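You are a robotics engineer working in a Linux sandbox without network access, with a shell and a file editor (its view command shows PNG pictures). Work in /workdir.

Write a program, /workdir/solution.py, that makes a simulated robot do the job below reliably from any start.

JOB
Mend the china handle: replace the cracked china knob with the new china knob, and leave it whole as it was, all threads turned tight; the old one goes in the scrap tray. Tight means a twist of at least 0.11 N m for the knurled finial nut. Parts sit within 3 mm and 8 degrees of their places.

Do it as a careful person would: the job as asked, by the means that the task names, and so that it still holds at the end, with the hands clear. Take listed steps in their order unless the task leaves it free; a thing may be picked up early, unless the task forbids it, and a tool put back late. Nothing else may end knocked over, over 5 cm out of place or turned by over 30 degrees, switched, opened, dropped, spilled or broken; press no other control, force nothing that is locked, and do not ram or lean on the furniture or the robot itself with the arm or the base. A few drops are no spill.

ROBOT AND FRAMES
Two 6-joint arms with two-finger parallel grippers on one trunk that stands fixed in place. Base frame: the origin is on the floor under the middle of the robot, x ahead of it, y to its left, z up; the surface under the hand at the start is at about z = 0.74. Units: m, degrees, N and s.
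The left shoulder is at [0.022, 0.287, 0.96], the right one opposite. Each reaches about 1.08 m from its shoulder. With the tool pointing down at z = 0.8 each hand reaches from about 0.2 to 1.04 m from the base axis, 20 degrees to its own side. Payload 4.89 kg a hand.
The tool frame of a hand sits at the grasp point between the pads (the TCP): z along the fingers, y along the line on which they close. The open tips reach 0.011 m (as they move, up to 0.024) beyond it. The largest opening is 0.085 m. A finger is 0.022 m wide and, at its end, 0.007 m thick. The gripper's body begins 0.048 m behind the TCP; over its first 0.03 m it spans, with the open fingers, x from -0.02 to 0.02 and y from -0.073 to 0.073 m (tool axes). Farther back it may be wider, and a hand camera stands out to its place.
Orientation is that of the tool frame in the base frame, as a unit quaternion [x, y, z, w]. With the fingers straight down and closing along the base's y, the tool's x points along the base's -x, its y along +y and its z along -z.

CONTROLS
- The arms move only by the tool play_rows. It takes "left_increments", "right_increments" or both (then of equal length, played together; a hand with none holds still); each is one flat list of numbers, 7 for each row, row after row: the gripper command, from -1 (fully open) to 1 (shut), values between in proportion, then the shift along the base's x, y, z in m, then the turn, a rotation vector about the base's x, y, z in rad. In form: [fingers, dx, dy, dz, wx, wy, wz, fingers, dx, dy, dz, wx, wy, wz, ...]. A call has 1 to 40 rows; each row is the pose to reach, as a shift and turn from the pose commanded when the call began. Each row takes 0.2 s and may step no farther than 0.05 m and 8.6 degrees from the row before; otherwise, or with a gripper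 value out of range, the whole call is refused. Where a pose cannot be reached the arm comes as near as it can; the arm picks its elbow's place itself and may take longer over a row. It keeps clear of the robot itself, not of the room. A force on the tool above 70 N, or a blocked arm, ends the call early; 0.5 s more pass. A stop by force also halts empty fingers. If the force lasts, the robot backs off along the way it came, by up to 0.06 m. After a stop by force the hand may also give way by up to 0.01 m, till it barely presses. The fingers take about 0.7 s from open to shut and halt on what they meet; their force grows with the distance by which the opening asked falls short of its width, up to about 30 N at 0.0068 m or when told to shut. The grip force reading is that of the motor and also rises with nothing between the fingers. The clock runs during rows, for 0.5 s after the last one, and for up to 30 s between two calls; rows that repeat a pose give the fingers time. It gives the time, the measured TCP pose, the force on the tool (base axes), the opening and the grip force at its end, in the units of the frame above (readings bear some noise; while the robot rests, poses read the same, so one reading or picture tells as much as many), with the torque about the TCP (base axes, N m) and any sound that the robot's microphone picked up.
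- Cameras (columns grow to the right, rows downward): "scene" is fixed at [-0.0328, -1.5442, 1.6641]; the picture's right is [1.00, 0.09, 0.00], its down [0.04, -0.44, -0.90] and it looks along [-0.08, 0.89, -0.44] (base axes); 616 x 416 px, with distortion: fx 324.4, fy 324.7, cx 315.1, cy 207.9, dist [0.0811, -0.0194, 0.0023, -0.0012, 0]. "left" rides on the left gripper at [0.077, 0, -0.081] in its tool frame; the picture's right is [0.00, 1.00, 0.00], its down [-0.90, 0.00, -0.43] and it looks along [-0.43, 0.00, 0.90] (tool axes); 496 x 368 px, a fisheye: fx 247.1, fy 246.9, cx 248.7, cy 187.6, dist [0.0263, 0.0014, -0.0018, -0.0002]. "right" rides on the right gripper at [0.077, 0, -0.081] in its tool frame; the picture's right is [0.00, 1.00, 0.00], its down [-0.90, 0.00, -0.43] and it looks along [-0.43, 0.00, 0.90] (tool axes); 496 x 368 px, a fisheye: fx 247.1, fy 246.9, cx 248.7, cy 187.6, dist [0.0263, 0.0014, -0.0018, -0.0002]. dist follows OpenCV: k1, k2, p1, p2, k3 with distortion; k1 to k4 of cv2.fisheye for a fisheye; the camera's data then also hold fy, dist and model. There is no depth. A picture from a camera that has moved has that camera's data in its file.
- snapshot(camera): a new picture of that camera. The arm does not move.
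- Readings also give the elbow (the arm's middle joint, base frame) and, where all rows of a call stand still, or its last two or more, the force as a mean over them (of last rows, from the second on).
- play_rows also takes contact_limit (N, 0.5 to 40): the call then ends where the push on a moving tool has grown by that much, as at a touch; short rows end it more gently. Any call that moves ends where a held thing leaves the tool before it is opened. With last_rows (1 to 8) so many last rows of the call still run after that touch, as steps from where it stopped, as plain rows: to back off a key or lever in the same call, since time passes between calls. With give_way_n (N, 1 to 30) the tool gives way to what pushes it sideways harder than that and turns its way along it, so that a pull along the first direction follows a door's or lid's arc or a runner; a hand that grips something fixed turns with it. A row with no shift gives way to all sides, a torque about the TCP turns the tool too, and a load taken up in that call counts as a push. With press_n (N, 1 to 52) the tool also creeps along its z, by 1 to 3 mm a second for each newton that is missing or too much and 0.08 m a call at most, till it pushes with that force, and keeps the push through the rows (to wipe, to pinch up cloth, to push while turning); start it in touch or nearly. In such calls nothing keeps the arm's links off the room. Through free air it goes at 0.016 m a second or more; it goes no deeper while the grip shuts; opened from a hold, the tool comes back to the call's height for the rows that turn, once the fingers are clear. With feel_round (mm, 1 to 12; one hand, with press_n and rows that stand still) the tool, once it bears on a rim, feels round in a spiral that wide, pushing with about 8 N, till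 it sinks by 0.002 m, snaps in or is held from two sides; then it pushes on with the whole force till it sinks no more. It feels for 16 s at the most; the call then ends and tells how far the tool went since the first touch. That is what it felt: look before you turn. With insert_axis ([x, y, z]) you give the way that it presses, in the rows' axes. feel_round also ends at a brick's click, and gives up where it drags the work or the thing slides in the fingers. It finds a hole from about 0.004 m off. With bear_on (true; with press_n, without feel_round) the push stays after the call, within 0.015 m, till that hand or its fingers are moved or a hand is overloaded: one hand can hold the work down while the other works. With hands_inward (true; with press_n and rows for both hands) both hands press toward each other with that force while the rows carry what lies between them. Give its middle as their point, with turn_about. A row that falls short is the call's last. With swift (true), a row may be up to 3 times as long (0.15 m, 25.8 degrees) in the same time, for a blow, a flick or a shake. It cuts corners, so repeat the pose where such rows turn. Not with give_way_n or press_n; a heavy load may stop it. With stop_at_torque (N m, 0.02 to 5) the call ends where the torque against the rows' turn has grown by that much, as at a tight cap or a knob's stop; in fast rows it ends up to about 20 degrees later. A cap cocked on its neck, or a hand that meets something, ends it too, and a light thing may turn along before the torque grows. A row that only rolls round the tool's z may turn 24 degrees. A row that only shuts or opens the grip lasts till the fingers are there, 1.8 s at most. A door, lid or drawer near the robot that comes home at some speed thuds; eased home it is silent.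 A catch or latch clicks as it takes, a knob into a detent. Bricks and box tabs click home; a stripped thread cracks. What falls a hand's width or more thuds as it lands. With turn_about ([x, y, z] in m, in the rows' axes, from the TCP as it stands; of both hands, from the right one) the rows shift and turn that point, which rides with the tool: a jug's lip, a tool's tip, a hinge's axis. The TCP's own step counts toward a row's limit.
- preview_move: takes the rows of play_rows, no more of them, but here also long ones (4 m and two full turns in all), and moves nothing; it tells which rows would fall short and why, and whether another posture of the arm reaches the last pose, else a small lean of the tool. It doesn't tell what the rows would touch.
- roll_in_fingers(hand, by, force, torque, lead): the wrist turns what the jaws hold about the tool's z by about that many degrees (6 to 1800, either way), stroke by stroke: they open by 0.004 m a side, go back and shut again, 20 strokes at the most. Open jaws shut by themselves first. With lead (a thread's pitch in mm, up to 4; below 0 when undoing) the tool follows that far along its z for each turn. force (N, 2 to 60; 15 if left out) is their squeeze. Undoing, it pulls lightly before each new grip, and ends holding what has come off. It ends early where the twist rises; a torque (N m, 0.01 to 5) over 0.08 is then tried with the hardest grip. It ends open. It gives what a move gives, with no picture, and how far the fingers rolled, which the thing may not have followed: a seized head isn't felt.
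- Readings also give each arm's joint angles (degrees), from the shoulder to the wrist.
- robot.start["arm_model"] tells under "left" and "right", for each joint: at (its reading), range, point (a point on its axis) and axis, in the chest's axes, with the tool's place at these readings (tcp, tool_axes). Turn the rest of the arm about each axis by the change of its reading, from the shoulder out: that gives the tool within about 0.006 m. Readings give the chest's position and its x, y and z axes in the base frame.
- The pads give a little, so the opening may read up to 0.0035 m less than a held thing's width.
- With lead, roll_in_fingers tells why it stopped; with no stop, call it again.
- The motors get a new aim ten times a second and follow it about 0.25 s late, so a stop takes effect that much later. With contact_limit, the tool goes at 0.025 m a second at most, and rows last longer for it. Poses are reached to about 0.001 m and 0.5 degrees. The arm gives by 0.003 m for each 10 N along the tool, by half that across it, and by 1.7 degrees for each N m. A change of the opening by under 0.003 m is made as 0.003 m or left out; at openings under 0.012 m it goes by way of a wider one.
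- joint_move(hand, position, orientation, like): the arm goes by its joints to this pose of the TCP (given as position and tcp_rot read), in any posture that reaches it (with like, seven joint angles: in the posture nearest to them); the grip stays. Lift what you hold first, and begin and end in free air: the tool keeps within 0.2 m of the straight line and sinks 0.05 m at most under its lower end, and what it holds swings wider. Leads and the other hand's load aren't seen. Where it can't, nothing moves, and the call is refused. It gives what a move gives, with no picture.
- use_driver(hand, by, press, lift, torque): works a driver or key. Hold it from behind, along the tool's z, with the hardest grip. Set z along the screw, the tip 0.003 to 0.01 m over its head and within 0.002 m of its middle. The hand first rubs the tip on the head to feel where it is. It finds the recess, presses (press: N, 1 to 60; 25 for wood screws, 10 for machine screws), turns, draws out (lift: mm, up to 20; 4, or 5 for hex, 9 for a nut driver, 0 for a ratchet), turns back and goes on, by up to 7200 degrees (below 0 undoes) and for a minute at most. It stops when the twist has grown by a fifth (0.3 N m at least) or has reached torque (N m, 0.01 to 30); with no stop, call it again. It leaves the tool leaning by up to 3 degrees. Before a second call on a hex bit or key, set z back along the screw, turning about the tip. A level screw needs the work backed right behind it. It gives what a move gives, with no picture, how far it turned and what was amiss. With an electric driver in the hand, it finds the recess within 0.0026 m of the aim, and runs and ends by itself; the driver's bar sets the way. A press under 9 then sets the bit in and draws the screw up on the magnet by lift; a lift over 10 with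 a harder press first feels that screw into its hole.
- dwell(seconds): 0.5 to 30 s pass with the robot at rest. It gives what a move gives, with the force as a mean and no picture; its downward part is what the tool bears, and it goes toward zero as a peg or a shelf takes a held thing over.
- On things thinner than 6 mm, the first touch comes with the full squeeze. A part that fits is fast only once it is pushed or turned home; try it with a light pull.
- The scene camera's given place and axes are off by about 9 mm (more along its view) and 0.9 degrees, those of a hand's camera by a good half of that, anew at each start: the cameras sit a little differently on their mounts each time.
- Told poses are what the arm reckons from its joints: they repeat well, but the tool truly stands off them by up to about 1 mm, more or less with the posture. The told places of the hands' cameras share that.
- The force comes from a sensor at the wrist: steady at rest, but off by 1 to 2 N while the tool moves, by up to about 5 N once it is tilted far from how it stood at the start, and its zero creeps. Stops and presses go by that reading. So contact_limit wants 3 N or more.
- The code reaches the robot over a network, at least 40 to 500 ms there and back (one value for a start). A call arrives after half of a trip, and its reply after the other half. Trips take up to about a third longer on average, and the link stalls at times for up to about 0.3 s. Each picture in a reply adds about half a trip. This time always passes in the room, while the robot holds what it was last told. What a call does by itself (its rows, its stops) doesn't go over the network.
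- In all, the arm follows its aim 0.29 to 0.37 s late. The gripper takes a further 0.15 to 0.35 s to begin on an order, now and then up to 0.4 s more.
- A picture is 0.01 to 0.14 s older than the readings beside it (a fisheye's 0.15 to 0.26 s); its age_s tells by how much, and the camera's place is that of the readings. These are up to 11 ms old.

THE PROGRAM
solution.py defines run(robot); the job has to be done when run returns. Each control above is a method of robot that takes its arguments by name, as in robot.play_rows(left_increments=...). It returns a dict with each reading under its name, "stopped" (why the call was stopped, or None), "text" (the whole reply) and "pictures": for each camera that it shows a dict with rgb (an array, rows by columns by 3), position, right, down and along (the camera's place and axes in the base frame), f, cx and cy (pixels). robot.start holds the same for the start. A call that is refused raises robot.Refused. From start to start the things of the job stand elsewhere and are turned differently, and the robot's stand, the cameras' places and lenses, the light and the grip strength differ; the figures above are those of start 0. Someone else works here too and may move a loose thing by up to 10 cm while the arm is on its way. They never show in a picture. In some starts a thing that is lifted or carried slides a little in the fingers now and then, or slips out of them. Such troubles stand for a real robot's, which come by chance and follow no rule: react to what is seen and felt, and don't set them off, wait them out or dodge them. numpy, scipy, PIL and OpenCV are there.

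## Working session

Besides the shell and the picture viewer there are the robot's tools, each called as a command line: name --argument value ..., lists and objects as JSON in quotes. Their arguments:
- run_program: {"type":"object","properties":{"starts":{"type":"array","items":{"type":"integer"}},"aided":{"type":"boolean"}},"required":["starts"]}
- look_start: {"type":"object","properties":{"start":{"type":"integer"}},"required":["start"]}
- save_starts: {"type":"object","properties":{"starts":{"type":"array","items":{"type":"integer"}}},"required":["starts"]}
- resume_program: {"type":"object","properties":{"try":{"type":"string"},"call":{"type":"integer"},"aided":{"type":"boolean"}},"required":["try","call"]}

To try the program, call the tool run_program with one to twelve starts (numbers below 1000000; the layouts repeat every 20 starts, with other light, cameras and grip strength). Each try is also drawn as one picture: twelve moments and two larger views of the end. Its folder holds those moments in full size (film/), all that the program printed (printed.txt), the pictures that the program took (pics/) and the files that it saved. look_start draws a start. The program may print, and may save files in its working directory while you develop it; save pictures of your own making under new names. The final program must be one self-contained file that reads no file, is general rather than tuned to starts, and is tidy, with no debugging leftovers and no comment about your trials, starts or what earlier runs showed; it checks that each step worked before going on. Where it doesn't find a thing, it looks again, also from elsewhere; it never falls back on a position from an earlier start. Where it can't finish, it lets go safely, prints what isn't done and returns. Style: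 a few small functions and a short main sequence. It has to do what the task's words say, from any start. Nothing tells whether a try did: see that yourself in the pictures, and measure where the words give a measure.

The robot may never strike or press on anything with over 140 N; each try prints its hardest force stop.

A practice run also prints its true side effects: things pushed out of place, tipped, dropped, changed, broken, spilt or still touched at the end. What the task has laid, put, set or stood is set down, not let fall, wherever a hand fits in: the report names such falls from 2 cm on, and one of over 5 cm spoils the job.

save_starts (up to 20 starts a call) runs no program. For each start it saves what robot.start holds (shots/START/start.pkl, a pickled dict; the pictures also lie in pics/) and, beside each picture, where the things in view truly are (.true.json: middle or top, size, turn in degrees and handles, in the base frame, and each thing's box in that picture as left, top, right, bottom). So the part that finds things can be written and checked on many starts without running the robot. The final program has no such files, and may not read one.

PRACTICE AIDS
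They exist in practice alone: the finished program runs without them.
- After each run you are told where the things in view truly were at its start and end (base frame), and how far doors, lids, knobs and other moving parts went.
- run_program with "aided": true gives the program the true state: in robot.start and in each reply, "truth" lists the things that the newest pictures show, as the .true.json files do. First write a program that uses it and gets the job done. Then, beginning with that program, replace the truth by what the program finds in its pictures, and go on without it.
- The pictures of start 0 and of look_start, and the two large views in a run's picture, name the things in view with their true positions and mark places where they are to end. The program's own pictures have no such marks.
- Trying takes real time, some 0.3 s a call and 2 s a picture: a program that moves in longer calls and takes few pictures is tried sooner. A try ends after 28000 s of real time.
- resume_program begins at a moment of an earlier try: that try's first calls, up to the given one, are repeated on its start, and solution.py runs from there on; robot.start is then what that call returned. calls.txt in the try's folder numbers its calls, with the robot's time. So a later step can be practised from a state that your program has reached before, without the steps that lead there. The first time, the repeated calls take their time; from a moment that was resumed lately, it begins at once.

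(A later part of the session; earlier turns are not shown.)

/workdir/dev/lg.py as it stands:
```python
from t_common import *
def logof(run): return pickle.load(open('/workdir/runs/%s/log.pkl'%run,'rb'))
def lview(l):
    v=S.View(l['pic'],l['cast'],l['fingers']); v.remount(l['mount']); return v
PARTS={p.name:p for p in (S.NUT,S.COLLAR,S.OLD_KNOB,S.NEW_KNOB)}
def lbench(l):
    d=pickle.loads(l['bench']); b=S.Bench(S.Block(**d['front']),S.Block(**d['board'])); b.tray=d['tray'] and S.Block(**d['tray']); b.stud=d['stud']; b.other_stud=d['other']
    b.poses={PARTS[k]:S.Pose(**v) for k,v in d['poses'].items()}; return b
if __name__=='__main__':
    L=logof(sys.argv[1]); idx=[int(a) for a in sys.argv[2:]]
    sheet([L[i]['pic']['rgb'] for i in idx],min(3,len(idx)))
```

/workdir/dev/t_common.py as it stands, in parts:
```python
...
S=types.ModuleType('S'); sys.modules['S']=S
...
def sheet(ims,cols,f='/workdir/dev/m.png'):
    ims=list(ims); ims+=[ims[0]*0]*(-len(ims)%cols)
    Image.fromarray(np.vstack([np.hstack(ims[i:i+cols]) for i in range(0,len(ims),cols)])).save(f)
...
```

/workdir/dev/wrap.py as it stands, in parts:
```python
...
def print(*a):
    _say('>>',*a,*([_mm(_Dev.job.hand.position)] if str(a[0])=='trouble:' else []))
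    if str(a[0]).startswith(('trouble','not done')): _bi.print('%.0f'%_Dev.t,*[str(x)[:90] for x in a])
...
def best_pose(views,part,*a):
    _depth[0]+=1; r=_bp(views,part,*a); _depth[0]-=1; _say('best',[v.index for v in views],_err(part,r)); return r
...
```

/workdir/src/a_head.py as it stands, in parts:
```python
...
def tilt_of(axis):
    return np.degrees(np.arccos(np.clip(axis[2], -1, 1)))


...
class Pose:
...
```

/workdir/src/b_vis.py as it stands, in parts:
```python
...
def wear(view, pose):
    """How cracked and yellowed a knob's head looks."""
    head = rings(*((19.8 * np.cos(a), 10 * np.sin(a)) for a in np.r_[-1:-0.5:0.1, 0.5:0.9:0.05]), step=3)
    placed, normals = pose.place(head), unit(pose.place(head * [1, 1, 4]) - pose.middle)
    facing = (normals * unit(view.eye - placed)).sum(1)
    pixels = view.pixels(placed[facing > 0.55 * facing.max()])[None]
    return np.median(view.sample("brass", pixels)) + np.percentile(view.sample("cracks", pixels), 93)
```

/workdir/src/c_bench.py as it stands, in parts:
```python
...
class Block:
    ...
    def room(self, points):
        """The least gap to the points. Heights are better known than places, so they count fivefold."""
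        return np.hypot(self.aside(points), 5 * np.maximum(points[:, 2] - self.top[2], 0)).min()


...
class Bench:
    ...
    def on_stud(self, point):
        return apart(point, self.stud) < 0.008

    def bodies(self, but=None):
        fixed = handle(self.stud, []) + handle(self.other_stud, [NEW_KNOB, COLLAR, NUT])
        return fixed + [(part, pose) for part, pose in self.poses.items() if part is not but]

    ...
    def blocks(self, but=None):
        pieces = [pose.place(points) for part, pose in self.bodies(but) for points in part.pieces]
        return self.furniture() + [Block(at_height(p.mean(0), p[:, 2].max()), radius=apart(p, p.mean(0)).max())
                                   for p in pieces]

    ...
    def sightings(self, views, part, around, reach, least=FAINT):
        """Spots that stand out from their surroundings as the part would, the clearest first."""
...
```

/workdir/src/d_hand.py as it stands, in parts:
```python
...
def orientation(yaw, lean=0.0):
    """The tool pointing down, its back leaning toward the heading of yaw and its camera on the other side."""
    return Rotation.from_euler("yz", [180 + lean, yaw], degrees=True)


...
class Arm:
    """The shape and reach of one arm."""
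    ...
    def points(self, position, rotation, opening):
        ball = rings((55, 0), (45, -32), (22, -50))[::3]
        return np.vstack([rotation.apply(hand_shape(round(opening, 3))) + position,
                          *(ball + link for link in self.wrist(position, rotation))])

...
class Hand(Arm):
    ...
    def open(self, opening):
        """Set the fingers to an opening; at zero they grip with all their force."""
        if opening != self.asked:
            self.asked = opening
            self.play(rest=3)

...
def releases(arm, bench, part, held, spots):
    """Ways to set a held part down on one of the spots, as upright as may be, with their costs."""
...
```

run_program --starts '[25,33,35,37,21,22,27,28,29,36,39,40]' --aided true

```text
start 25: the program ran to its end; ended at 1203 s after 407 calls; force stops 0; side effects: none; picture: runs/028_start25/film.png
truly, at the start (base frame, m): china knob middle [0.497, -0.101, 0.753], turned -59.0 degrees; brass collar middle [0.61, 0.08, 0.888], turned -90.0 degrees; knurled finial nut middle [0.61, 0.08, 0.901], turned -90.0 degrees; cracked china knob middle [0.61, 0.08, 0.87], turned -90.0 degrees; scrap tray top [0.622, -0.13, 0.753], turned -125.0 degrees; scrap tray middle [0.622, -0.13, 0.76], turned -125.0 degrees; painted drawer middle [0.61, 0.135, 0.829], turned -90.0 degrees
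truly, at the end (base frame, m): china knob middle [0.61, 0.08, 0.87], turned -173.0 degrees; brass collar middle [0.61, 0.08, 0.888], turned -138.0 degrees; knurled finial nut middle [0.61, 0.08, 0.901], turned 47.0 degrees; cracked china knob middle [0.623, -0.13, 0.766], turned -166.0 degrees; scrap tray top [0.622, -0.13, 0.753], turned -125.0 degrees; scrap tray middle [0.622, -0.13, 0.76], turned -125.0 degrees; painted drawer middle [0.61, 0.135, 0.829], turned -90.0 degrees; drawer work board middle [0.63, 0.1, 0.759], turned -90.0 degrees; drawer knob leaflet middle [0.888, 0.088, 0.873], turned -89.0 degrees
321 trouble: the knob clings to the collar
520 trouble: stopped in row 7 (left hand): the held thing left the tool; the commanded pose is now the

start 33: the program ran to its end; ended at 1024 s after 296 calls; force stops 0; side effects: none; picture: runs/028_start33/film.png
truly, at the start (base frame, m): china knob middle [0.497, -0.03, 0.753], turned -119.0 degrees; brass collar middle [0.61, 0.13, 0.888], turned -90.0 degrees; knurled finial nut middle [0.61, 0.13, 0.901], turned -90.0 degrees; cracked china knob middle [0.61, 0.13, 0.87], turned -90.0 degrees; scrap tray top [0.607, -0.07, 0.753], turned 113.0 degrees; painted drawer middle [0.61, 0.185, 0.829], turned -90.0 degrees; scrap tray middle [0.607, -0.07, 0.76], turned 113.0 degrees
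truly, at the end (base frame, m): china knob middle [0.61, 0.131, 0.87], turned -119.0 degrees; brass collar middle [0.61, 0.131, 0.888], turned 78.0 degrees; knurled finial nut middle [0.61, 0.131, 0.901], turned 65.0 degrees; cracked china knob middle [0.607, -0.07, 0.766], turned -12.0 degrees; scrap tray top [0.607, -0.07, 0.753], turned 113.0 degrees; scrap tray middle [0.607, -0.07, 0.76], turned 113.0 degrees; painted drawer middle [0.611, 0.186, 0.829], turned -90.0 degrees; drawer work board middle [0.63, 0.15, 0.759], turned -90.0 degrees; drawer knob leaflet middle [0.894, 0.14, 0.873], turned -83.0 degrees

start 35: the program ran to its end; ended at 936 s after 308 calls; force stops 0; side effects: none; picture: runs/028_start35/film.png
truly, at the start (base frame, m): china knob middle [0.645, 0.078, 0.762], turned -91.0 degrees; brass collar middle [0.56, 0.13, 0.888], turned -90.0 degrees; knurled finial nut middle [0.56, 0.13, 0.901], turned -90.0 degrees; cracked china knob middle [0.56, 0.13, 0.87], turned -90.0 degrees; scrap tray top [0.63, -0.05, 0.753], turned -90.0 degrees; drawer knob leaflet middle [0.84, 0.205, 0.873], turned -97.0 degrees; painted drawer middle [0.56, 0.185, 0.829], turned -90.0 degrees; scrap tray middle [0.63, -0.05, 0.76], turned -90.0 degrees; drawer work board middle [0.58, 0.15, 0.759], turned -90.0 degrees
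truly, at the end (base frame, m): china knob middle [0.559, 0.131, 0.87], turned -92.0 degrees; brass collar middle [0.56, 0.131, 0.888], turned 135.0 degrees; knurled finial nut middle [0.559, 0.131, 0.901], turned -124.0 degrees; cracked china knob middle [0.628, -0.049, 0.766], turned -136.0 degrees; scrap tray top [0.63, -0.05, 0.753], turned -90.0 degrees; scrap tray middle [0.63, -0.05, 0.76], turned -90.0 degrees; painted drawer middle [0.559, 0.186, 0.829], turned -90.0 degrees; drawer work board middle [0.58, 0.15, 0.759], turned -90.0 degrees; drawer knob leaflet middle [0.84, 0.205, 0.873], turned -97.0 degrees
318 trouble: the knob clings to the collar

start 37: the program ran to its end; ended at 921 s after 305 calls; force stops 0; side effects: none; picture: runs/028_start37/film.png
truly, at the start (base frame, m): china knob middle [0.537, -0.1, 0.762], turned -77.0 degrees; brass collar middle [0.56, 0.03, 0.888], turned -90.0 degrees; knurled finial nut middle [0.56, 0.03, 0.901], turned -90.0 degrees; cracked china knob middle [0.56, 0.03, 0.87], turned -90.0 degrees; scrap tray top [0.63, -0.15, 0.753], turned -90.0 degrees; painted drawer middle [0.56, 0.085, 0.829], turned -90.0 degrees; scrap tray middle [0.63, -0.15, 0.76], turned -90.0 degrees; drawer work board middle [0.58, 0.05, 0.759], turned -90.0 degrees; drawer knob leaflet middle [0.856, 0.027, 0.873], turned -91.0 degrees
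truly, at the end (base frame, m): china knob middle [0.56, 0.03, 0.87], turned -167.0 degrees; brass collar middle [0.561, 0.03, 0.888], turned 135.0 degrees; knurled finial nut middle [0.561, 0.03, 0.901], turned 64.0 degrees; cracked china knob middle [0.629, -0.149, 0.766], turned -135.0 degrees; scrap tray top [0.63, -0.15, 0.753], turned -90.0 degrees; scrap tray middle [0.63, -0.15, 0.76], turned -90.0 degrees; painted drawer middle [0.561, 0.085, 0.829], turned -90.0 degrees; drawer work board middle [0.58, 0.05, 0.759], turned -90.0 degrees; drawer knob leaflet middle [0.856, 0.027, 0.873], turned -91.0 degrees
310 trouble: the knob clings to the collar

start 21: the program ran to its end; ended at 1162 s after 358 calls; force stops 0; side effects: none; picture: runs/028_start21/film.png
truly, at the start (base frame, m): china knob middle [0.603, -0.001, 0.756], turned 152.0 degrees; brass collar middle [0.71, 0.18, 0.888], turned -90.0 degrees; knurled finial nut middle [0.71, 0.18, 0.901], turned -90.0 degrees; cracked china knob middle [0.71, 0.18, 0.87], turned -90.0 degrees; scrap tray top [0.722, 0.038, 0.753], turned -175.0 degrees; scrap tray middle [0.722, 0.038, 0.76], turned -175.0 degrees; painted drawer middle [0.71, 0.235, 0.829], turned -90.0 degrees
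truly, at the end (base frame, m): china knob middle [0.71, 0.181, 0.87], turned -66.0 degrees; brass collar middle [0.71, 0.181, 0.888], turned -85.0 degrees; knurled finial nut middle [0.71, 0.181, 0.901], turned 59.0 degrees; cracked china knob middle [0.723, 0.04, 0.766], turned 45.0 degrees; scrap tray top [0.722, 0.038, 0.753], turned -175.0 degrees; scrap tray middle [0.722, 0.038, 0.76], turned -175.0 degrees; painted drawer middle [0.71, 0.236, 0.829], turned -90.0 degrees; drawer work board middle [0.73, 0.201, 0.759], turned -90.0 degrees; drawer knob leaflet middle [0.981, 0.228, 0.873], turned -95.0 degrees
514 trouble: stopped in row 4 (left hand): the held thing left the tool; the commanded pose is now the 
531 trouble: the new knob slipped out of the fingers

start 22: the program ran to its end; ended at 985 s after 329 calls; force stops 0; side effects: none; picture: runs/028_start22/film.png
truly, at the start (base frame, m): china knob middle [0.627, -0.081, 0.762], turned 60.0 degrees; brass collar middle [0.66, 0.08, 0.888], turned -90.0 degrees; knurled finial nut middle [0.66, 0.08, 0.901], turned -90.0 degrees; cracked china knob middle [0.66, 0.08, 0.87], turned -90.0 degrees; scrap tray top [0.73, -0.1, 0.753], turned -90.0 degrees; painted drawer middle [0.66, 0.135, 0.829], turned -90.0 degrees; drawer work board middle [0.68, 0.1, 0.759], turned -90.0 degrees; scrap tray middle [0.73, -0.1, 0.76], turned -90.0 degrees; drawer knob leaflet middle [0.946, 0.162, 0.873], turned -88.0 degrees
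truly, at the end (base frame, m): china knob middle [0.66, 0.08, 0.87], turned 30.0 degrees; brass collar middle [0.659, 0.08, 0.888], turned -145.0 degrees; knurled finial nut middle [0.66, 0.08, 0.901], turned 65.0 degrees; cracked china knob middle [0.729, -0.099, 0.766], turned -43.0 degrees; scrap tray top [0.73, -0.1, 0.753], turned -90.0 degrees; scrap tray middle [0.73, -0.1, 0.76], turned -90.0 degrees; painted drawer middle [0.66, 0.135, 0.829], turned -90.0 degrees; drawer work board middle [0.68, 0.1, 0.759], turned -90.0 degrees; drawer knob leaflet middle [0.946, 0.162, 0.873], turned -88.0 degrees
312 trouble: the knob clings to the collar
510 trouble: stopped in row 5 (right hand): the held thing left the tool; the commanded pose is now the

start 27: the program ran to its end; ended at 950 s after 283 calls; force stops 0; side effects: none; picture: runs/028_start27/film.png
truly, at the start (base frame, m): china knob middle [0.614, -0.045, 0.762], turned -139.0 degrees; brass collar middle [0.66, 0.18, 0.888], turned -90.0 degrees; knurled finial nut middle [0.66, 0.18, 0.901], turned -90.0 degrees; cracked china knob middle [0.66, 0.18, 0.87], turned -90.0 degrees; scrap tray top [0.73, 0.0, 0.753], turned -90.0 degrees; painted drawer middle [0.66, 0.235, 0.829], turned -90.0 degrees; scrap tray middle [0.73, 0.0, 0.76], turned -90.0 degrees; drawer work board middle [0.68, 0.2, 0.759], turned -90.0 degrees
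truly, at the end (base frame, m): china knob middle [0.659, 0.18, 0.87], turned -141.0 degrees; brass collar middle [0.659, 0.18, 0.888], turned 88.0 degrees; knurled finial nut middle [0.659, 0.18, 0.901], turned 68.0 degrees; cracked china knob middle [0.729, 0.0, 0.766], turned -45.0 degrees; scrap tray top [0.73, 0.0, 0.753], turned -90.0 degrees; scrap tray middle [0.73, 0.0, 0.76], turned -90.0 degrees; drawer knob leaflet middle [0.919, 0.122, 0.873], turned -88.0 degrees; painted drawer middle [0.66, 0.235, 0.829], turned -90.0 degrees; drawer work board middle [0.68, 0.2, 0.759], turned -90.0 degrees

start 28: the program ran to its end; ended at 990 s after 280 calls; force stops 0; side effects: none; picture: runs/028_start28/film.png
truly, at the start (base frame, m): china knob middle [0.672, -0.064, 0.762], turned -5.0 degrees; brass collar middle [0.71, 0.03, 0.888], turned -90.0 degrees; knurled finial nut middle [0.71, 0.03, 0.901], turned -90.0 degrees; cracked china knob middle [0.71, 0.03, 0.87], turned -90.0 degrees; scrap tray top [0.688, -0.175, 0.753], turned -33.0 degrees; painted drawer middle [0.71, 0.085, 0.829], turned -90.0 degrees; scrap tray middle [0.688, -0.175, 0.76], turned -33.0 degrees
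truly, at the end (base frame, m): china knob middle [0.709, 0.03, 0.87], turned -79.0 degrees; brass collar middle [0.709, 0.03, 0.888], turned -91.0 degrees; knurled finial nut middle [0.71, 0.03, 0.901], turned 61.0 degrees; cracked china knob middle [0.687, -0.174, 0.766], turned -77.0 degrees; scrap tray top [0.688, -0.175, 0.753], turned -33.0 degrees; scrap tray middle [0.688, -0.175, 0.76], turned -33.0 degrees; painted drawer middle [0.71, 0.085, 0.829], turned -90.0 degrees; drawer work board middle [0.73, 0.05, 0.759], turned -90.0 degrees; drawer knob leaflet middle [0.985, -0.024, 0.873], turned -87.0 degrees

start 29: the program ran to its end; ended at 975 s after 284 calls; force stops 0; side effects: none; picture: runs/028_start29/film.png
truly, at the start (base frame, m): china knob middle [0.704, 0.073, 0.762], turned 23.0 degrees; brass collar middle [0.61, 0.08, 0.888], turned -90.0 degrees; knurled finial nut middle [0.61, 0.08, 0.901], turned -90.0 degrees; cracked china knob middle [0.61, 0.08, 0.87], turned -90.0 degrees; scrap tray top [0.68, -0.1, 0.753], turned -90.0 degrees; scrap tray middle [0.68, -0.1, 0.76], turned -90.0 degrees; painted drawer middle [0.61, 0.135, 0.829], turned -90.0 degrees; drawer knob leaflet middle [0.889, 0.151, 0.873], turned -96.0 degrees; drawer work board middle [0.63, 0.1, 0.759], turned -90.0 degrees
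truly, at the end (base frame, m): china knob middle [0.61, 0.08, 0.87], turned -159.0 degrees; brass collar middle [0.61, 0.08, 0.888], turned 96.0 degrees; knurled finial nut middle [0.61, 0.08, 0.901], turned 55.0 degrees; cracked china knob middle [0.68, -0.099, 0.766], turned -45.0 degrees; scrap tray top [0.68, -0.1, 0.753], turned -90.0 degrees; scrap tray middle [0.68, -0.1, 0.76], turned -90.0 degrees; painted drawer middle [0.61, 0.135, 0.829], turned -90.0 degrees; drawer work board middle [0.63, 0.1, 0.759], turned -90.0 degrees; drawer knob leaflet middle [0.889, 0.151, 0.873], turned -96.0 degrees

start 36: the program ran to its end; ended at 942 s after 286 calls; force stops 0; side effects: none; picture: runs/028_start36/film.png
truly, at the start (base frame, m): china knob middle [0.477, -0.113, 0.762], turned -64.0 degrees; brass collar middle [0.56, 0.03, 0.888], turned -90.0 degrees; knurled finial nut middle [0.56, 0.03, 0.901], turned -90.0 degrees; cracked china knob middle [0.56, 0.03, 0.87], turned -90.0 degrees; scrap tray top [0.611, -0.115, 0.753], turned -145.0 degrees; scrap tray middle [0.611, -0.115, 0.76], turned -145.0 degrees; painted drawer middle [0.56, 0.085, 0.829], turned -90.0 degrees; drawer work board middle [0.58, 0.05, 0.759], turned -90.0 degrees; drawer knob leaflet middle [0.834, -0.028, 0.873], turned -87.0 degrees
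truly, at the end (base frame, m): china knob middle [0.561, 0.029, 0.87], turned -73.0 degrees; brass collar middle [0.561, 0.03, 0.888], turned 97.0 degrees; knurled finial nut middle [0.561, 0.03, 0.901], turned -114.0 degrees; cracked china knob middle [0.611, -0.113, 0.766], turned -105.0 degrees; scrap tray top [0.611, -0.115, 0.753], turned -145.0 degrees; scrap tray middle [0.611, -0.115, 0.76], turned -145.0 degrees; painted drawer middle [0.561, 0.085, 0.829], turned -90.0 degrees; drawer knob leaflet middle [0.834, -0.028, 0.873], turned -87.0 degrees; drawer work board middle [0.58, 0.05, 0.759], turned -90.0 degrees

start 39: the program ran to its end; ended at 1761 s after 719 calls; force stops 0; side effects: none; picture: runs/028_start39/film.png
truly, at the start (base frame, m): china knob middle [0.542, -0.068, 0.759], turned -97.0 degrees; brass collar middle [0.66, 0.08, 0.888], turned -90.0 degrees; knurled finial nut middle [0.66, 0.08, 0.901], turned -90.0 degrees; cracked china knob middle [0.66, 0.08, 0.87], turned -90.0 degrees; scrap tray top [0.705, -0.074, 0.753], turned 71.0 degrees; scrap tray middle [0.705, -0.074, 0.76], turned 71.0 degrees; painted drawer middle [0.66, 0.135, 0.829], turned -90.0 degrees
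truly, at the end (base frame, m): china knob middle [0.542, -0.068, 0.759], turned -98.0 degrees; brass collar middle [0.684, 0.135, 0.858], turned -1.0 degrees; knurled finial nut middle [0.637, 0.134, 0.863], turned -11.0 degrees; cracked china knob middle [0.509, -0.069, 0.759], turned 60.0 degrees; scrap tray top [0.705, -0.074, 0.753], turned 71.0 degrees; drawer knob leaflet middle [0.947, 0.047, 0.873], turned -96.0 degrees; painted drawer middle [0.66, 0.134, 0.829], turned -90.0 degrees; drawer work board middle [0.68, 0.1, 0.759], turned -90.0 degrees; scrap tray middle [0.705, -0.074, 0.76], turned 71.0 degrees
378 trouble: there is no room for the hand
456 trouble: the fingers met something above the cracked knob
519 trouble: stopped in row 4 (left hand): the held thing left the tool; the commanded pose is now the 
584 trouble: stopped in row 5 (left hand): the held thing left the tool; the commanded pose is now the 
600 trouble: the cracked knob slipped out of the fingers
671 trouble: there is no room for the hand
1237 trouble: the cracked knob is nowhere to be seen
1758 trouble: the cracked knob is nowhere to be seen
1761 not done: lay the cracked knob in the scrap tray
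1761 not done: fit the new knob
1761 not done: fit the collar
1761 not done: screw the nut on
1761 not done: turn the nut tight
1761 not done: see that the cracked knob still lies in the tray

start 40: the program ran to its end; ended at 1061 s after 360 calls; force stops 0; side effects: none; picture: runs/028_start40/film.png
truly, at the start (base frame, m): china knob middle [0.54, -0.149, 0.762], turned 58.0 degrees; brass collar middle [0.61, -0.02, 0.888], turned -90.0 degrees; knurled finial nut middle [0.61, -0.02, 0.901], turned -90.0 degrees; cracked china knob middle [0.61, -0.02, 0.87], turned -90.0 degrees; scrap tray top [0.544, -0.25, 0.753], turned 86.0 degrees; painted drawer middle [0.61, 0.035, 0.829], turned -90.0 degrees; drawer work board middle [0.63, 0.0, 0.759], turned -90.0 degrees; drawer knob leaflet middle [0.903, -0.017, 0.873], turned -84.0 degrees; scrap tray middle [0.544, -0.25, 0.76], turned 86.0 degrees
truly, at the end (base frame, m): china knob middle [0.611, -0.02, 0.87], turned -63.0 degrees; brass collar middle [0.611, -0.021, 0.888], turned 135.0 degrees; knurled finial nut middle [0.61, -0.02, 0.901], turned 67.0 degrees; cracked china knob middle [0.543, -0.25, 0.766], turned -45.0 degrees; scrap tray top [0.544, -0.25, 0.753], turned 86.0 degrees; scrap tray middle [0.544, -0.25, 0.76], turned 86.0 degrees; painted drawer middle [0.61, 0.035, 0.829], turned -90.0 degrees; drawer work board middle [0.63, 0.0, 0.759], turned -90.0 degrees; drawer knob leaflet middle [0.903, -0.017, 0.873], turned -84.0 degrees
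316 trouble: the knob clings to the collar
361 trouble: the knob clings to the collar
589 trouble: the new knob sticks on the stud
```

```bash
cd /workdir/runs; echo 39; sed -n '26,90p' 028_start39/out.txt | cut -c1-200; echo 40; grep -B12 -A22 "sticks" 028_start40/out.txt | cut -c1-200; echo 21;  grep -B8 -A18 "left the tool" 028_start21/out.txt | cut -c1-200
```

```text
39
 320.2 #74 fit [15] cracked knob at [660.8, 80.5, 885.5] tilt 0 head -174 score 0.21 ERR [0.8, 0.5, 11.5] true tilt 0 moved [-0.1, -0.0, -0.0]
 323.0 #75 feel to 938.3 False [659.2, 80.3, 937.8] open 0.0228 22.1 F [-0.1, -0.5, -0.8]
 324.4 #77 choose [683.6, 135.7, 879.7] yaw 90 lean 0 open 0.035 cost 1.02
 341.0 #82 feel to 867.7 True [683.7, 136.0, 880.3] open 0.0228 21.7 F [-0.2, -0.1, 0.2]
 344.8 #84 >> done: take off the collar
 346.2 #86 choose [660.8, 80.5, 890.1] yaw -45 lean 0 open 0.053 cost 0.18
 359.1 #92 fit [16] cracked knob at [660.2, 80.3, 873.5] tilt 0 head -77 score 0.66 ERR [0.2, 0.3, -0.5] true tilt 0 moved [-0.7, -0.2, -0.0]
 365.1 #94 feel to 890.0 False [659.4, 80.1, 889.6] open 0.0529 0.0 F [-0.3, 0.0, -0.4]
 369.4 #96 feel to 901.7 False [659.9, 79.8, 901.7] open 0.0384 21.9 F [-0.1, -0.3, -0.9]
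 373.7 #97 feel to 944.7 False [659.9, 79.9, 944.4] open 0.0384 21.6 F [-0.1, -0.4, -1.3]
 377.5 #100 tray [705.7, -72.7, 770.0] [0.705, -0.074, 0.76]
 377.5 #100 >> trouble: there is no room for the hand [753.9, -71.7, 993.2]
 377.5 #101 choose [505.4, -60.4, 773.1] yaw 0 lean 0 open 0.051 cost 0.01
 398.0 #106 feel to 761.1 True [505.6, -59.8, 772.8] open 0.038 21.9 F [-0.1, -0.6, 0.0]
 406.2 #111 tray [705.9, -72.5, 770.0] [0.705, -0.074, 0.76]
 435.1 #121 best [19, 20] cracked knob at [506.0, -59.7, 756.4] tilt 1 head -168 score 0.85 ERR [1.1, 0.3, -0.6] true tilt 0
 435.1 #121 wear 0.25 of 0.09
 435.1 #122 choose [506.0, -59.7, 773.1] yaw 45 lean 0 open 0.053 cost 0.09
 452.3 #128 fit [21] cracked knob at [505.9, -59.6, 756.6] tilt 1 head -164 score 0.85 ERR [1.0, 0.4, -0.4] true tilt 0 moved [-0.1, 0.0, -0.0]
 456.0 #130 feel to 773.1 True [505.8, -59.7, 796.6] open 0.0531 0.1 F [-0.5, -0.4, 1.4]
 456.0 #130 >> trouble: the fingers met something above the cracked knob [505.8, -59.7, 796.6]
 460.8 #133 tray [705.9, -72.4, 770.0] [0.705, -0.074, 0.76]
 489.7 #143 best [23, 24] cracked knob at [505.7, -59.6, 756.4] tilt 0 head -150 score 0.84 ERR [0.8, 0.4, -0.6] true tilt 0
 489.7 #143 wear 0.26 of 0.09
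 489.7 #144 choose [505.7, -59.6, 773.1] yaw -45 lean 0 open 0.053 cost 0.09
 507.0 #150 fit [25] cracked knob at [505.9, -59.4, 756.6] tilt 0 head -174 score 0.80 ERR [0.9, 0.6, -0.4] true tilt 0 moved [0.1, 0.2, 0.0]
 513.1 #152 feel to 773.1 False [505.7, -59.6, 773.3] open 0.0531 0.1 F [-0.5, -0.4, -0.3]
 517.4 #154 feel to 785.4 False [505.7, -59.4, 785.4] open 0.038 21.7 F [-0.5, -0.4, -1.1]
 518.8 #155 short [505.7, -59.4, 785.4] -> [505.7, -59.4, 963.0] err [-0.2, 0.2, -43.2] dt 1.4 [35.3, 26.7, 0.0, 90.3, 117.0, 90.2, -9.9] [-0.4, -0.3, -1.1] 
 518.8 #155 >> trouble: stopped in row 4 (left hand): the held thing left the tool; the commanded pose is now the measured one [505.5, -59.2, 919.8]
 525.8 #159 tray [705.6, -72.6, 770.0] [0.705, -0.074, 0.76]
 554.8 #169 best [27, 28] cracked knob at [509.6, -30.0, 756.8] tilt 52 head -27 score 0.78 ERR [0.8, 0.4, -0.7] true tilt 50
 554.8 #169 wear 0.33 of 0.09
 554.8 #170 choose [513.5, -31.9, 773.1] yaw -25 lean 15 open 0.053 cost 0.35
 571.6 #176 fit [29] cracked knob at [509.6, -30.0, 757.1] tilt 52 head -27 score 0.75 ERR [0.7, 0.5, -0.4] true tilt 50 moved [-0.1, 0.1, -0.0]
 577.6 #178 feel to 773.1 False [512.8, -31.3, 773.5] open 0.0536 0.0 F [-0.7, -1.2, -0.2]
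 582.0 #180 feel to 785.7 False [513.1, -31.1, 785.3] open 0.0391 21.4 F [-0.9, -0.9, -1.1]
 583.6 #181 short [513.1, -31.1, 785.3] -> [513.1, -31.1, 963.0] err [-0.4, -0.2, -34.2] dt 1.6 [32.1, 31.1, 0.0, 79.2, 95.7, 88.2, 6.6] [-0.8, -1.0, -1.1] 
 583.6 #181 >> trouble: stopped in row 5 (left hand): the held thing left the tool; the commanded pose is now the measured one [512.7, -31.3, 928.8]
 587.2 #182 feel to 963.0 False [512.5, -31.3, 962.6] open 0.0 16.4 F [-1.1, -0.8, -0.8]
 587.2 #183 choose [495.2, 19.6, 770.0] yaw 0 lean -37 open 0.051 cost 0.01
 600.1 #186 >> trouble: the cracked knob slipped out of the fingers [495.3, 19.3, 795.0]
 607.7 #190 tray [705.7, -72.7, 770.0] [0.705, -0.074, 0.76]
 637.1 #200 best [31, 32] cracked knob at [529.1, -3.4, 747.1] tilt 179 head 86 score 0.75 ERR [1.1, 0.5, -1.9] true tilt 180
 637.1 #200 wear 0.19 of 0.09
 637.1 #201 choose [515.0, -2.1, 764.5] yaw -5 lean -42 open 0.053 cost 12.29
 656.2 #207 fit [33] cracked knob at [527.2, -3.1, 748.7] tilt 179 head 72 score 0.72 ERR [-0.8, 0.8, -0.3] true tilt 180 moved [-1.9, 0.3, -0.0]
 662.4 #209 feel to 764.5 False [513.3, -2.0, 764.1] open 0.0531 0.1 F [1.7, -0.9, -0.3]
 666.6 #211 feel to 776.4 False [513.5, -2.8, 776.2] open 0.0389 22.0 F [1.9, -1.1, -0.9]
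 671.4 #214 tray [705.8, -72.7, 770.0] [0.705, -0.074, 0.76]
 671.4 #214 >> trouble: there is no room for the hand [752.3, -69.4, 992.7]
 671.4 #215 choose [517.7, -67.5, 774.5] yaw -30 lean 42 open 0.051 cost 0.06
 690.7 #220 feel to 762.5 True [518.1, -67.4, 780.7] open 0.0384 21.8 F [-2.3, -1.0, 0.0]
 692.2 #221 feel to 762.5 True [518.1, -67.3, 780.7] open 0.0384 22.0 F [-2.5, -0.8, 0.6]
 700.5 #226 tray [705.9, -72.6, 770.0] [0.705, -0.074, 0.76]
 760.2 #248 best [39, 40] cracked knob at [538.4, -67.1, 757.0] tilt 92 head 172 score 0.74 ERR [33.4, 1.3, -1.9] true tilt 90
 760.2 #248 wear 0.03 of 0.09
 789.5 #263 best [43, 44] cracked knob at [846.7, -137.4, 757.2] tilt 92 head -2 score 0.32 ERR [333.7, -68.3, -1.6] true tilt 90
 933.0 #334 best [62, 63] cracked knob at [627.7, 230.9, 872.3] tilt 0 head 162 score 0.10 ERR [118.7, 299.9, 109.3] true tilt 90
 973.0 #348 best [65, 66] cracked knob at [538.8, -66.8, 756.3] tilt 92 head 171 score 0.78 ERR [33.7, 1.6, -2.5] true tilt 90
 973.0 #348 wear 0.03 of 0.09
 991.6 #358 best [67, 68] cracked knob at [859.8, -10.8, 753.0] tilt 0 head -112 score 0.29 ERR [350.8, 58.2, -10.0] true tilt 90
1081.2 #405 best [77, 78] cracked knob at [848.4, -51.1, 759.6] tilt 84 head -179 score 0.33 ERR [343.4, 18.0, 0.2] true tilt 90
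1237.1 #470 >> trouble: the cracked knob is nowhere to be seen [691.0, 62.5, 932.8]
1240.8 #473 tray [705.9, -72.5, 770.0] [0.705, -0.074, 0.76]
40
 514.7 #169 best [27, 28] cracked knob at [543.4, -250.0, 770.5] tilt 0 head -112 score 0.85 ERR [0.4, 0.0, 0.5] true tilt 0
 514.7 #169 wear 0.34 of 0.09
 514.7 #169 >> done: lay the cracked knob in the scrap tray
 543.9 #179 best [29, 30] new knob at [539.8, -149.0, 766.5] tilt 0 head 145 score 0.76 ERR [-0.2, -0.0, 0.5] true tilt 0
 543.9 #179 wear -0.02 of 0.09
 543.9 #180 choose [539.8, -149.0, 782.6] yaw 75 lean 0 open 0.053 cost 0.18
 560.5 #186 fit [31] new knob at [540.3, -148.8, 766.1] tilt 0 head 171 score 0.77 ERR [0.3, 0.2, 0.1] true tilt 0 moved [0.6, 0.2, 0.0]
 566.5 #188 feel to 782.6 False [540.5, -149.7, 781.9] open 0.0532 0.1 F [0.0, 0.4, -0.1]
 570.6 #190 feel to 794.0 False [540.1, -149.7, 793.6] open 0.0392 41.3 F [-0.2, -0.5, -0.7]
 582.9 #195 feel to 928.6 True [609.9, -15.0, 932.9] open 0.0387 40.6 F [0.4, 0.2, 0.1]
 587.9 #198 feel to 927.9 True [609.5, -19.5, 931.1] open 0.0387 40.6 F [-1.2, 0.2, 0.2]
 589.3 #199 feel to 893.9 True [609.6, -19.5, 931.0] open 0.0387 40.6 F [-2.1, 0.1, 0.5]
 589.3 #199 >> trouble: the new knob sticks on the stud [609.6, -19.5, 931.0]
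 592.7 #200 feel to 963.5 False [610.5, -19.7, 963.8] open 0.0387 40.9 F [-0.4, -0.4, -1.0]
 592.7 #201 choose [455.6, -83.5, 773.6] yaw 0 lean 0 open 0.051 cost 0.01
 611.8 #206 feel to 761.6 True [456.0, -83.2, 772.7] open 0.0387 40.6 F [-0.2, 0.5, 0.6]
 617.5 #210 choose [456.0, -83.1, 773.6] yaw 45 lean 0 open 0.053 cost 0.09
 630.7 #215 fit [32] new knob at [457.6, -83.6, 757.0] tilt 0 head -120 score 0.82 ERR [0.6, -0.6, 0.0] true tilt 0 moved [1.5, -0.5, 0.0]
 636.5 #217 feel to 773.6 False [457.4, -83.4, 774.3] open 0.0537 0.0 F [-0.4, 0.1, 0.2]
 641.0 #219 feel to 786.2 False [457.4, -83.4, 786.0] open 0.0385 40.6 F [0.5, -0.8, -0.4]
 651.9 #224 feel to 928.6 True [610.3, -16.0, 934.3] open 0.0385 39.9 F [0.3, 0.5, 0.7]
 657.4 #227 feel to 929.3 False [609.8, -19.1, 929.7] open 0.0385 40.7 F [-0.7, 0.1, -0.5]
 662.2 #228 feel to 895.3 False [609.9, -19.6, 894.9] open 0.0385 40.9 F [0.1, 0.0, -0.3]
 664.4 #229 feel to 887.3 True [609.9, -19.4, 891.2] open 0.0385 41.3 F [0.2, 0.8, 0.3]
 692.9 #246 fit [33, 34, 35] new knob at [610.0, -19.9, 874.1] tilt 0 head 101 score 0.70 ERR [0.0, 0.1, 0.1] true tilt 0 moved [-0.0, 0.1, 0.1]
 692.9 #246 check_stud True [610.0, -20.0, 853.5] drawer [0.61, 0.035, 0.829]
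 692.9 #246 >> done: fit the new knob
 694.7 #248 choose [632.1, 35.1, 879.0] yaw -90 lean 0 open 0.037 cost 3.34
 702.8 #253 fit [36] collar at [632.8, 34.2, 857.5] tilt 0 head 103 score 0.89 ERR [-0.2, 0.2, -0.5] true tilt 0 moved [0.7, -0.9, 0.0]
 708.6 #255 feel to 879.0 False [632.3, 34.0, 879.2] open 0.0372 0.1 F [-0.6, 0.1, 0.4]
 712.7 #257 feel to 891.2 False [632.1, 34.0, 891.7] open 0.0229 41.2 F [0.0, 0.4, -0.8]
 725.1 #262 feel to 920.0 True [610.3, -15.3, 925.1] open 0.0229 41.2 F [0.0, 0.3, 1.0]
 730.9 #265 feel to 920.1 False [610.2, -20.5, 919.7] open 0.0229 41.0 F [-0.2, 0.6, -0.2]
 732.8 #266 feel to 913.1 False [609.9, -20.5, 913.5] open 0.0229 40.6 F [-0.2, 0.5, -0.2]
 735.2 #267 feel to 905.1 True [610.2, -20.6, 909.0] open 0.0229 41.0 F [-0.4, 0.1, 0.1]
21
 449.5 #121 >> done: lay the cracked knob in the scrap tray
 483.7 #132 best [21, 22] new knob at [600.6, -0.5, 757.5] tilt 51 head 180 score 0.83 ERR [0.7, 0.5, 0.0] true tilt 51
 483.7 #132 wear 0.01 of 0.09
 483.7 #133 choose [596.3, -0.5, 774.3] yaw 0 lean -15 open 0.053 cost 0.29
 501.0 #139 fit [23] new knob at [600.1, -0.7, 758.3] tilt 51 head 180 score 0.94 ERR [0.2, 0.3, 0.8] true tilt 51 moved [-0.5, -0.2, 0.0]
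 507.5 #141 feel to 774.3 False [596.1, -0.3, 774.2] open 0.0536 0.1 F [-1.1, 0.3, -1.0]
 512.1 #143 feel to 786.4 False [595.9, -0.4, 786.7] open 0.0392 32.8 F [0.2, 0.2, -2.5]
 513.6 #144 short [595.9, -0.4, 786.7] -> [595.9, -0.4, 964.1] err [-0.2, -0.1, -42.6] dt 1.5 [29.3, 26.3, 0.0, 96.0, 135.7, 96.9, 28.6] [-1.5, -0.5, -1.6] 
 513.6 #144 >> trouble: stopped in row 4 (left hand): the held thing left the tool; the commanded pose is now the measured one [595.7, -0.5, 921.5]
 517.9 #145 feel to 964.1 False [595.5, -0.3, 963.8] open 0.0 26.5 F [-0.4, -0.6, -1.4]
 517.9 #146 choose [567.0, 41.4, 771.0] yaw 0 lean 36 open 0.051 cost 0.04
 530.9 #149 >> trouble: the new knob slipped out of the fingers [567.4, 42.0, 796.0]
 597.9 #173 best [27, 28] new knob at [497.5, -47.5, 757.6] tilt 51 head -67 score 0.85 ERR [1.3, 0.4, 0.1] true tilt 50
 597.9 #173 wear -0.00 of 0.09
 597.9 #174 choose [499.3, -51.4, 774.2] yaw -65 lean 15 open 0.053 cost 0.40
 616.6 #180 fit [29] new knob at [497.2, -47.1, 758.2] tilt 51 head -67 score 0.85 ERR [1.0, 0.8, 0.7] true tilt 50 moved [-0.3, 0.4, -0.0]
 622.9 #182 feel to 774.2 False [498.6, -50.5, 774.6] open 0.0532 0.0 F [-0.6, 1.0, -1.1]
 627.3 #184 feel to 786.8 False [498.6, -50.6, 786.5] open 0.0392 32.8 F [-1.0, 0.0, -2.5]
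 629.6 #186 choose [547.6, 41.4, 771.2] yaw 0 lean -36 open 0.051 cost 0.01
 651.6 #191 feel to 759.2 True [548.3, 40.8, 771.1] open 0.0388 32.1 F [-0.9, -0.6, -1.2]
 685.5 #203 best [30, 31] new knob at [559.9, 41.9, 757.2] tilt 1 head -152 score 0.80 ERR [0.9, 0.9, 0.2] true tilt 0
 685.5 #203 wear -0.02 of 0.09
 685.5 #204 choose [559.9, 41.9, 774.2] yaw 45 lean 0 open 0.053 cost 0.09
 703.6 #210 fit [32] new knob at [559.6, 41.6, 757.7] tilt 1 head -150 score 0.86 ERR [0.7, 0.7, 0.7] true tilt 0 moved [-0.2, -0.2, 0.0]
 709.9 #212 feel to 774.2 False [559.5, 41.2, 774.1] open 0.0528 0.1 F [-0.6, 0.8, -0.7]
 714.5 #214 feel to 786.3 False [559.9, 41.3, 786.1] open 0.0376 32.4 F [-0.2, 0.5, -2.1]
 726.5 #219 feel to 929.1 True [711.3, 184.5, 934.3] open 0.0376 32.7 F [-0.6, 1.0, -0.2]
```

```bash
cd /workdir/dev && cat > t_x.py <<'EOF'
from lg import *
L=logof('028_start39'); l=L[18]; b=lbench(l)
print(b.tray,b.front,b.board,{p.name:q.middle*1000 for p,q in b.poses.items()})
arm=S.Arm('left'); part=S.OLD_KNOB
held=S.Pose(np.array([0,0,.0167]),-S.UP)
for g in sorted(S.releases(arm,b,part,held,[b.tray.top]),key=lambda g:g.cost)[:3]:
    R=S.orientation(g.yaw,g.lean); pts=np.vstack([arm.points(g.position,R,part.width+.012)])+.008*S.UP
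    print(g.position*1000,g.yaw,g.cost,[(i,round(k.room(pts)*1000,1)) for i,k in enumerate(b.blocks(part)) if k.room(pts)<.01])
print([ (i,round(l['t'])) for i,l in enumerate(L[:20])])
l=L[4]
for i in range(2,8):
    v=lview(L[i]); print(i,v.eye,[np.round(s*1000) for s in b.sightings([v],S.NEW_KNOB,v.eye,.35)[:3]])
sheet([L[i]['pic']['rgb'] for i in (1,2,4,13,17,40)],3)
EOF
python t_x.py
```

```text
Block(top=array([ 0.7, -0.1,  0.8]), half=(0.05, 0.0425), yaw=71.14324188232422, radius=0.0) Block(top=array([0.7, 0.1, 0.9]), half=(0.116, 0.045), yaw=90.2962052822113, radius=0.0) Block(top=array([0.7, 0.1, 0.7]), half=(0.28, 0.115), yaw=90.13266289234161, radius=0.0) {'cracked knob': array([505.5, -59.8, 756.5]), 'collar': array([683.7, 135.9, 857. ]), 'nut': array([637.5, 134.7, 860. ]), 'new knob': array([697.4, -74.1, 767.6])}
[705.7 -72.7 786.2] -30 106.14028301734731 [(20, np.float64(0.9))]
[705.7 -72.7 786.2] 0 106.14650282849753 [(20, np.float64(4.5))]
[705.7 -72.7 786.2] -60 106.32218952925082 [(20, np.float64(0.0))]
[(0, 10), (1, 12), (2, 15), (3, 27), (4, 30), (5, 32), (6, 36), (7, 40), (8, 43), (9, 47), (10, 54), (11, 66), (12, 76), (13, 83), (14, 310), (15, 320), (16, 359), (17, 378), (18, 406), (19, 421)]
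2 [ 0.6 -0.   1.1] [array([531., -68., 755.]), array([629., 218., 869.]), array([694., -68., 768.])]
3 [0.5 0.1 1.2] [array([531., -72., 755.]), array([687., -72., 768.]), array([850., -66., 755.])]
4 [0.6 0.1 1.2] [array([692., -64., 768.]), array([529., -77., 755.]), array([ 841., -135.,  755.])]
5 [0.6 0.1 1.1] [array([861.,  61., 755.]), array([692., -69., 768.]), array([530., -82., 755.])]
6 [0.6 0.  1. ] [array([630., 132., 869.]), array([702., -70., 768.]), array([676.,  28., 869.])]
7 [0.6 0.1 1. ] [array([858.,  -1., 755.]), array([696., -59., 768.]), array([793.,  25., 764.])]
```

View /workdir/dev/m.png

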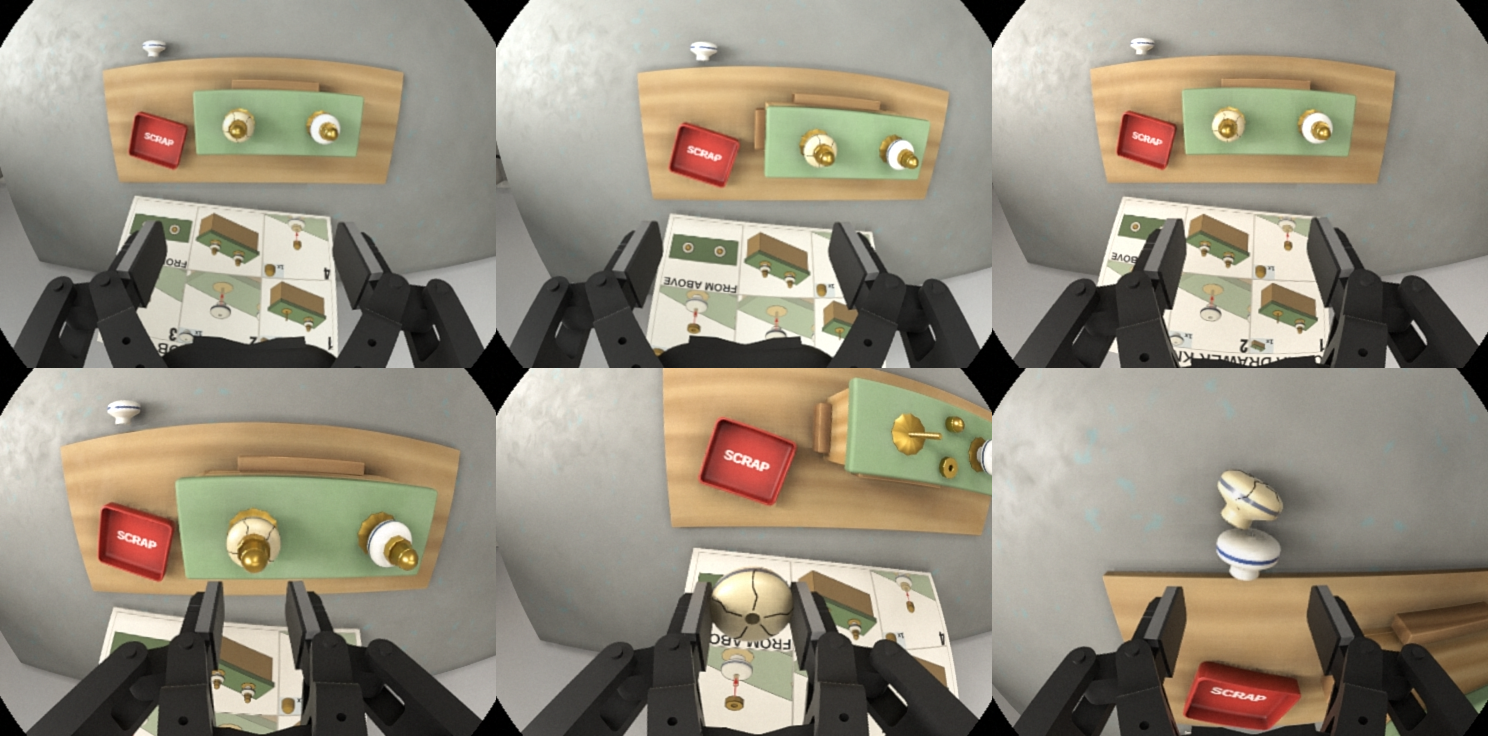

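```bash
cd /workdir/dev && cat > t_x.py <<'EOF'
from lg import *
L=logof('028_start39'); b=lbench(L[40]); vs=[lview(L[i]) for i in (39,40)]
b.poses.pop(S.NEW_KNOB,None)
for spot in ([.529,-.068,.757],[.51,-.068,.757]):
  for s in b.sightings(vs,S.OLD_KNOB,np.array(spot),.04)[:4]:
    p=S.best_pose(vs,S.OLD_KNOB,s,b.bodies(S.OLD_KNOB)); print(s*1000,p.middle*1000,round(S.tilt_of(p.axis)),round(p.score,2),[round(float(S.wear(v,p)),2) for v in vs])
# cross fits of the brass parts
import re,glob
for f in sorted(glob.glob('/workdir/runs/0[12]*/out.txt')):
    for m in re.finditer(r'best \[(\d+), (\d+)\] (nut|collar) at \[(.*?)\].*score (0\.[5-9]\d)',open(f).read()):
        L=logof(f.split('/')[-2]); vs=[lview(L[int(m[i])]) for i in(1,2)]; b=lbench(L[int(m[2])]); part=PARTS[m[3]]; other=S.NUT if part is S.COLLAR else S.COLLAR
        c=np.array(eval(m[4]))/1000; b.poses.pop(other,None)
        print(f.split('/')[-2],m[3],m[5],'as other',round(S.best_pose(vs,other,c,b.bodies(other)).score,2),'stud' if b.on_stud(c) else '')
EOF
python t_x.py; cd /workdir; cat > solution.py <<'EOF'
import numpy as np
def run(robot):
    for i in range(3):
        r=robot.play_rows(left_increments=np.ravel([[1,0,0,0.006*k,0,0,0] for k in range(1,11)]).tolist())
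        print(r['left_position'],r['left_opening'],r['stopped'])
EOF
```

```text
[541.  -69.  754.6] [538.4 -67.1 757. ] 92 0.74 [0.02, 0.04]
[548.  -69.  754.6] [543.3 -68.9 752.9] 119 0.32 [0.06, 0.39]
018_start19 collar 0.68 as other 0.5 
018_start2 nut 0.89 as other 0.66 stud
022_start25 collar 0.75 as other 0.5 
028_start22 collar 0.94 as other 0.79 stud
028_start25 collar 0.96 as other 0.83 stud
028_start35 collar 0.90 as other 0.78 stud
028_start37 collar 0.92 as other 0.76 stud
028_start40 collar 0.94 as other 0.8 stud
028_start40 collar 0.96 as other 0.79 stud
```

resume_program --try "028_start39" --call 154 --aided true

```text
start 39: the program ran to its end; ended at 525 s after 3 calls; force stops 0; side effects: none; picture: runs/029_start39/film.png
truly, at the start (base frame, m): china knob middle [0.542, -0.068, 0.759], turned -97.0 degrees; brass collar middle [0.66, 0.08, 0.888], turned -90.0 degrees; knurled finial nut middle [0.66, 0.08, 0.901], turned -90.0 degrees; cracked china knob middle [0.66, 0.08, 0.87], turned -90.0 degrees; scrap tray top [0.705, -0.074, 0.753], turned 71.0 degrees; scrap tray middle [0.705, -0.074, 0.76], turned 71.0 degrees; painted drawer middle [0.66, 0.135, 0.829], turned -90.0 degrees
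truly, at the end (base frame, m): china knob middle [0.542, -0.068, 0.759], turned -97.0 degrees; brass collar middle [0.684, 0.135, 0.858], turned -1.0 degrees; knurled finial nut middle [0.637, 0.134, 0.863], turned -11.0 degrees; cracked china knob middle [0.46, -0.101, 0.753], turned -47.0 degrees; scrap tray top [0.705, -0.074, 0.753], turned 71.0 degrees; scrap tray middle [0.705, -0.074, 0.76], turned 71.0 degrees; painted drawer middle [0.66, 0.134, 0.829], turned -90.0 degrees; drawer work board middle [0.68, 0.1, 0.759], turned -90.0 degrees
[0.5059, -0.0594, 0.8141] 0.0 stopped in row 5 (left hand): the held thing left the tool; the commanded pose is now the measured one
[0.5056, -0.059, 0.8742] 0.0 None
[0.5058, -0.0591, 0.9338] 0.0 None
```

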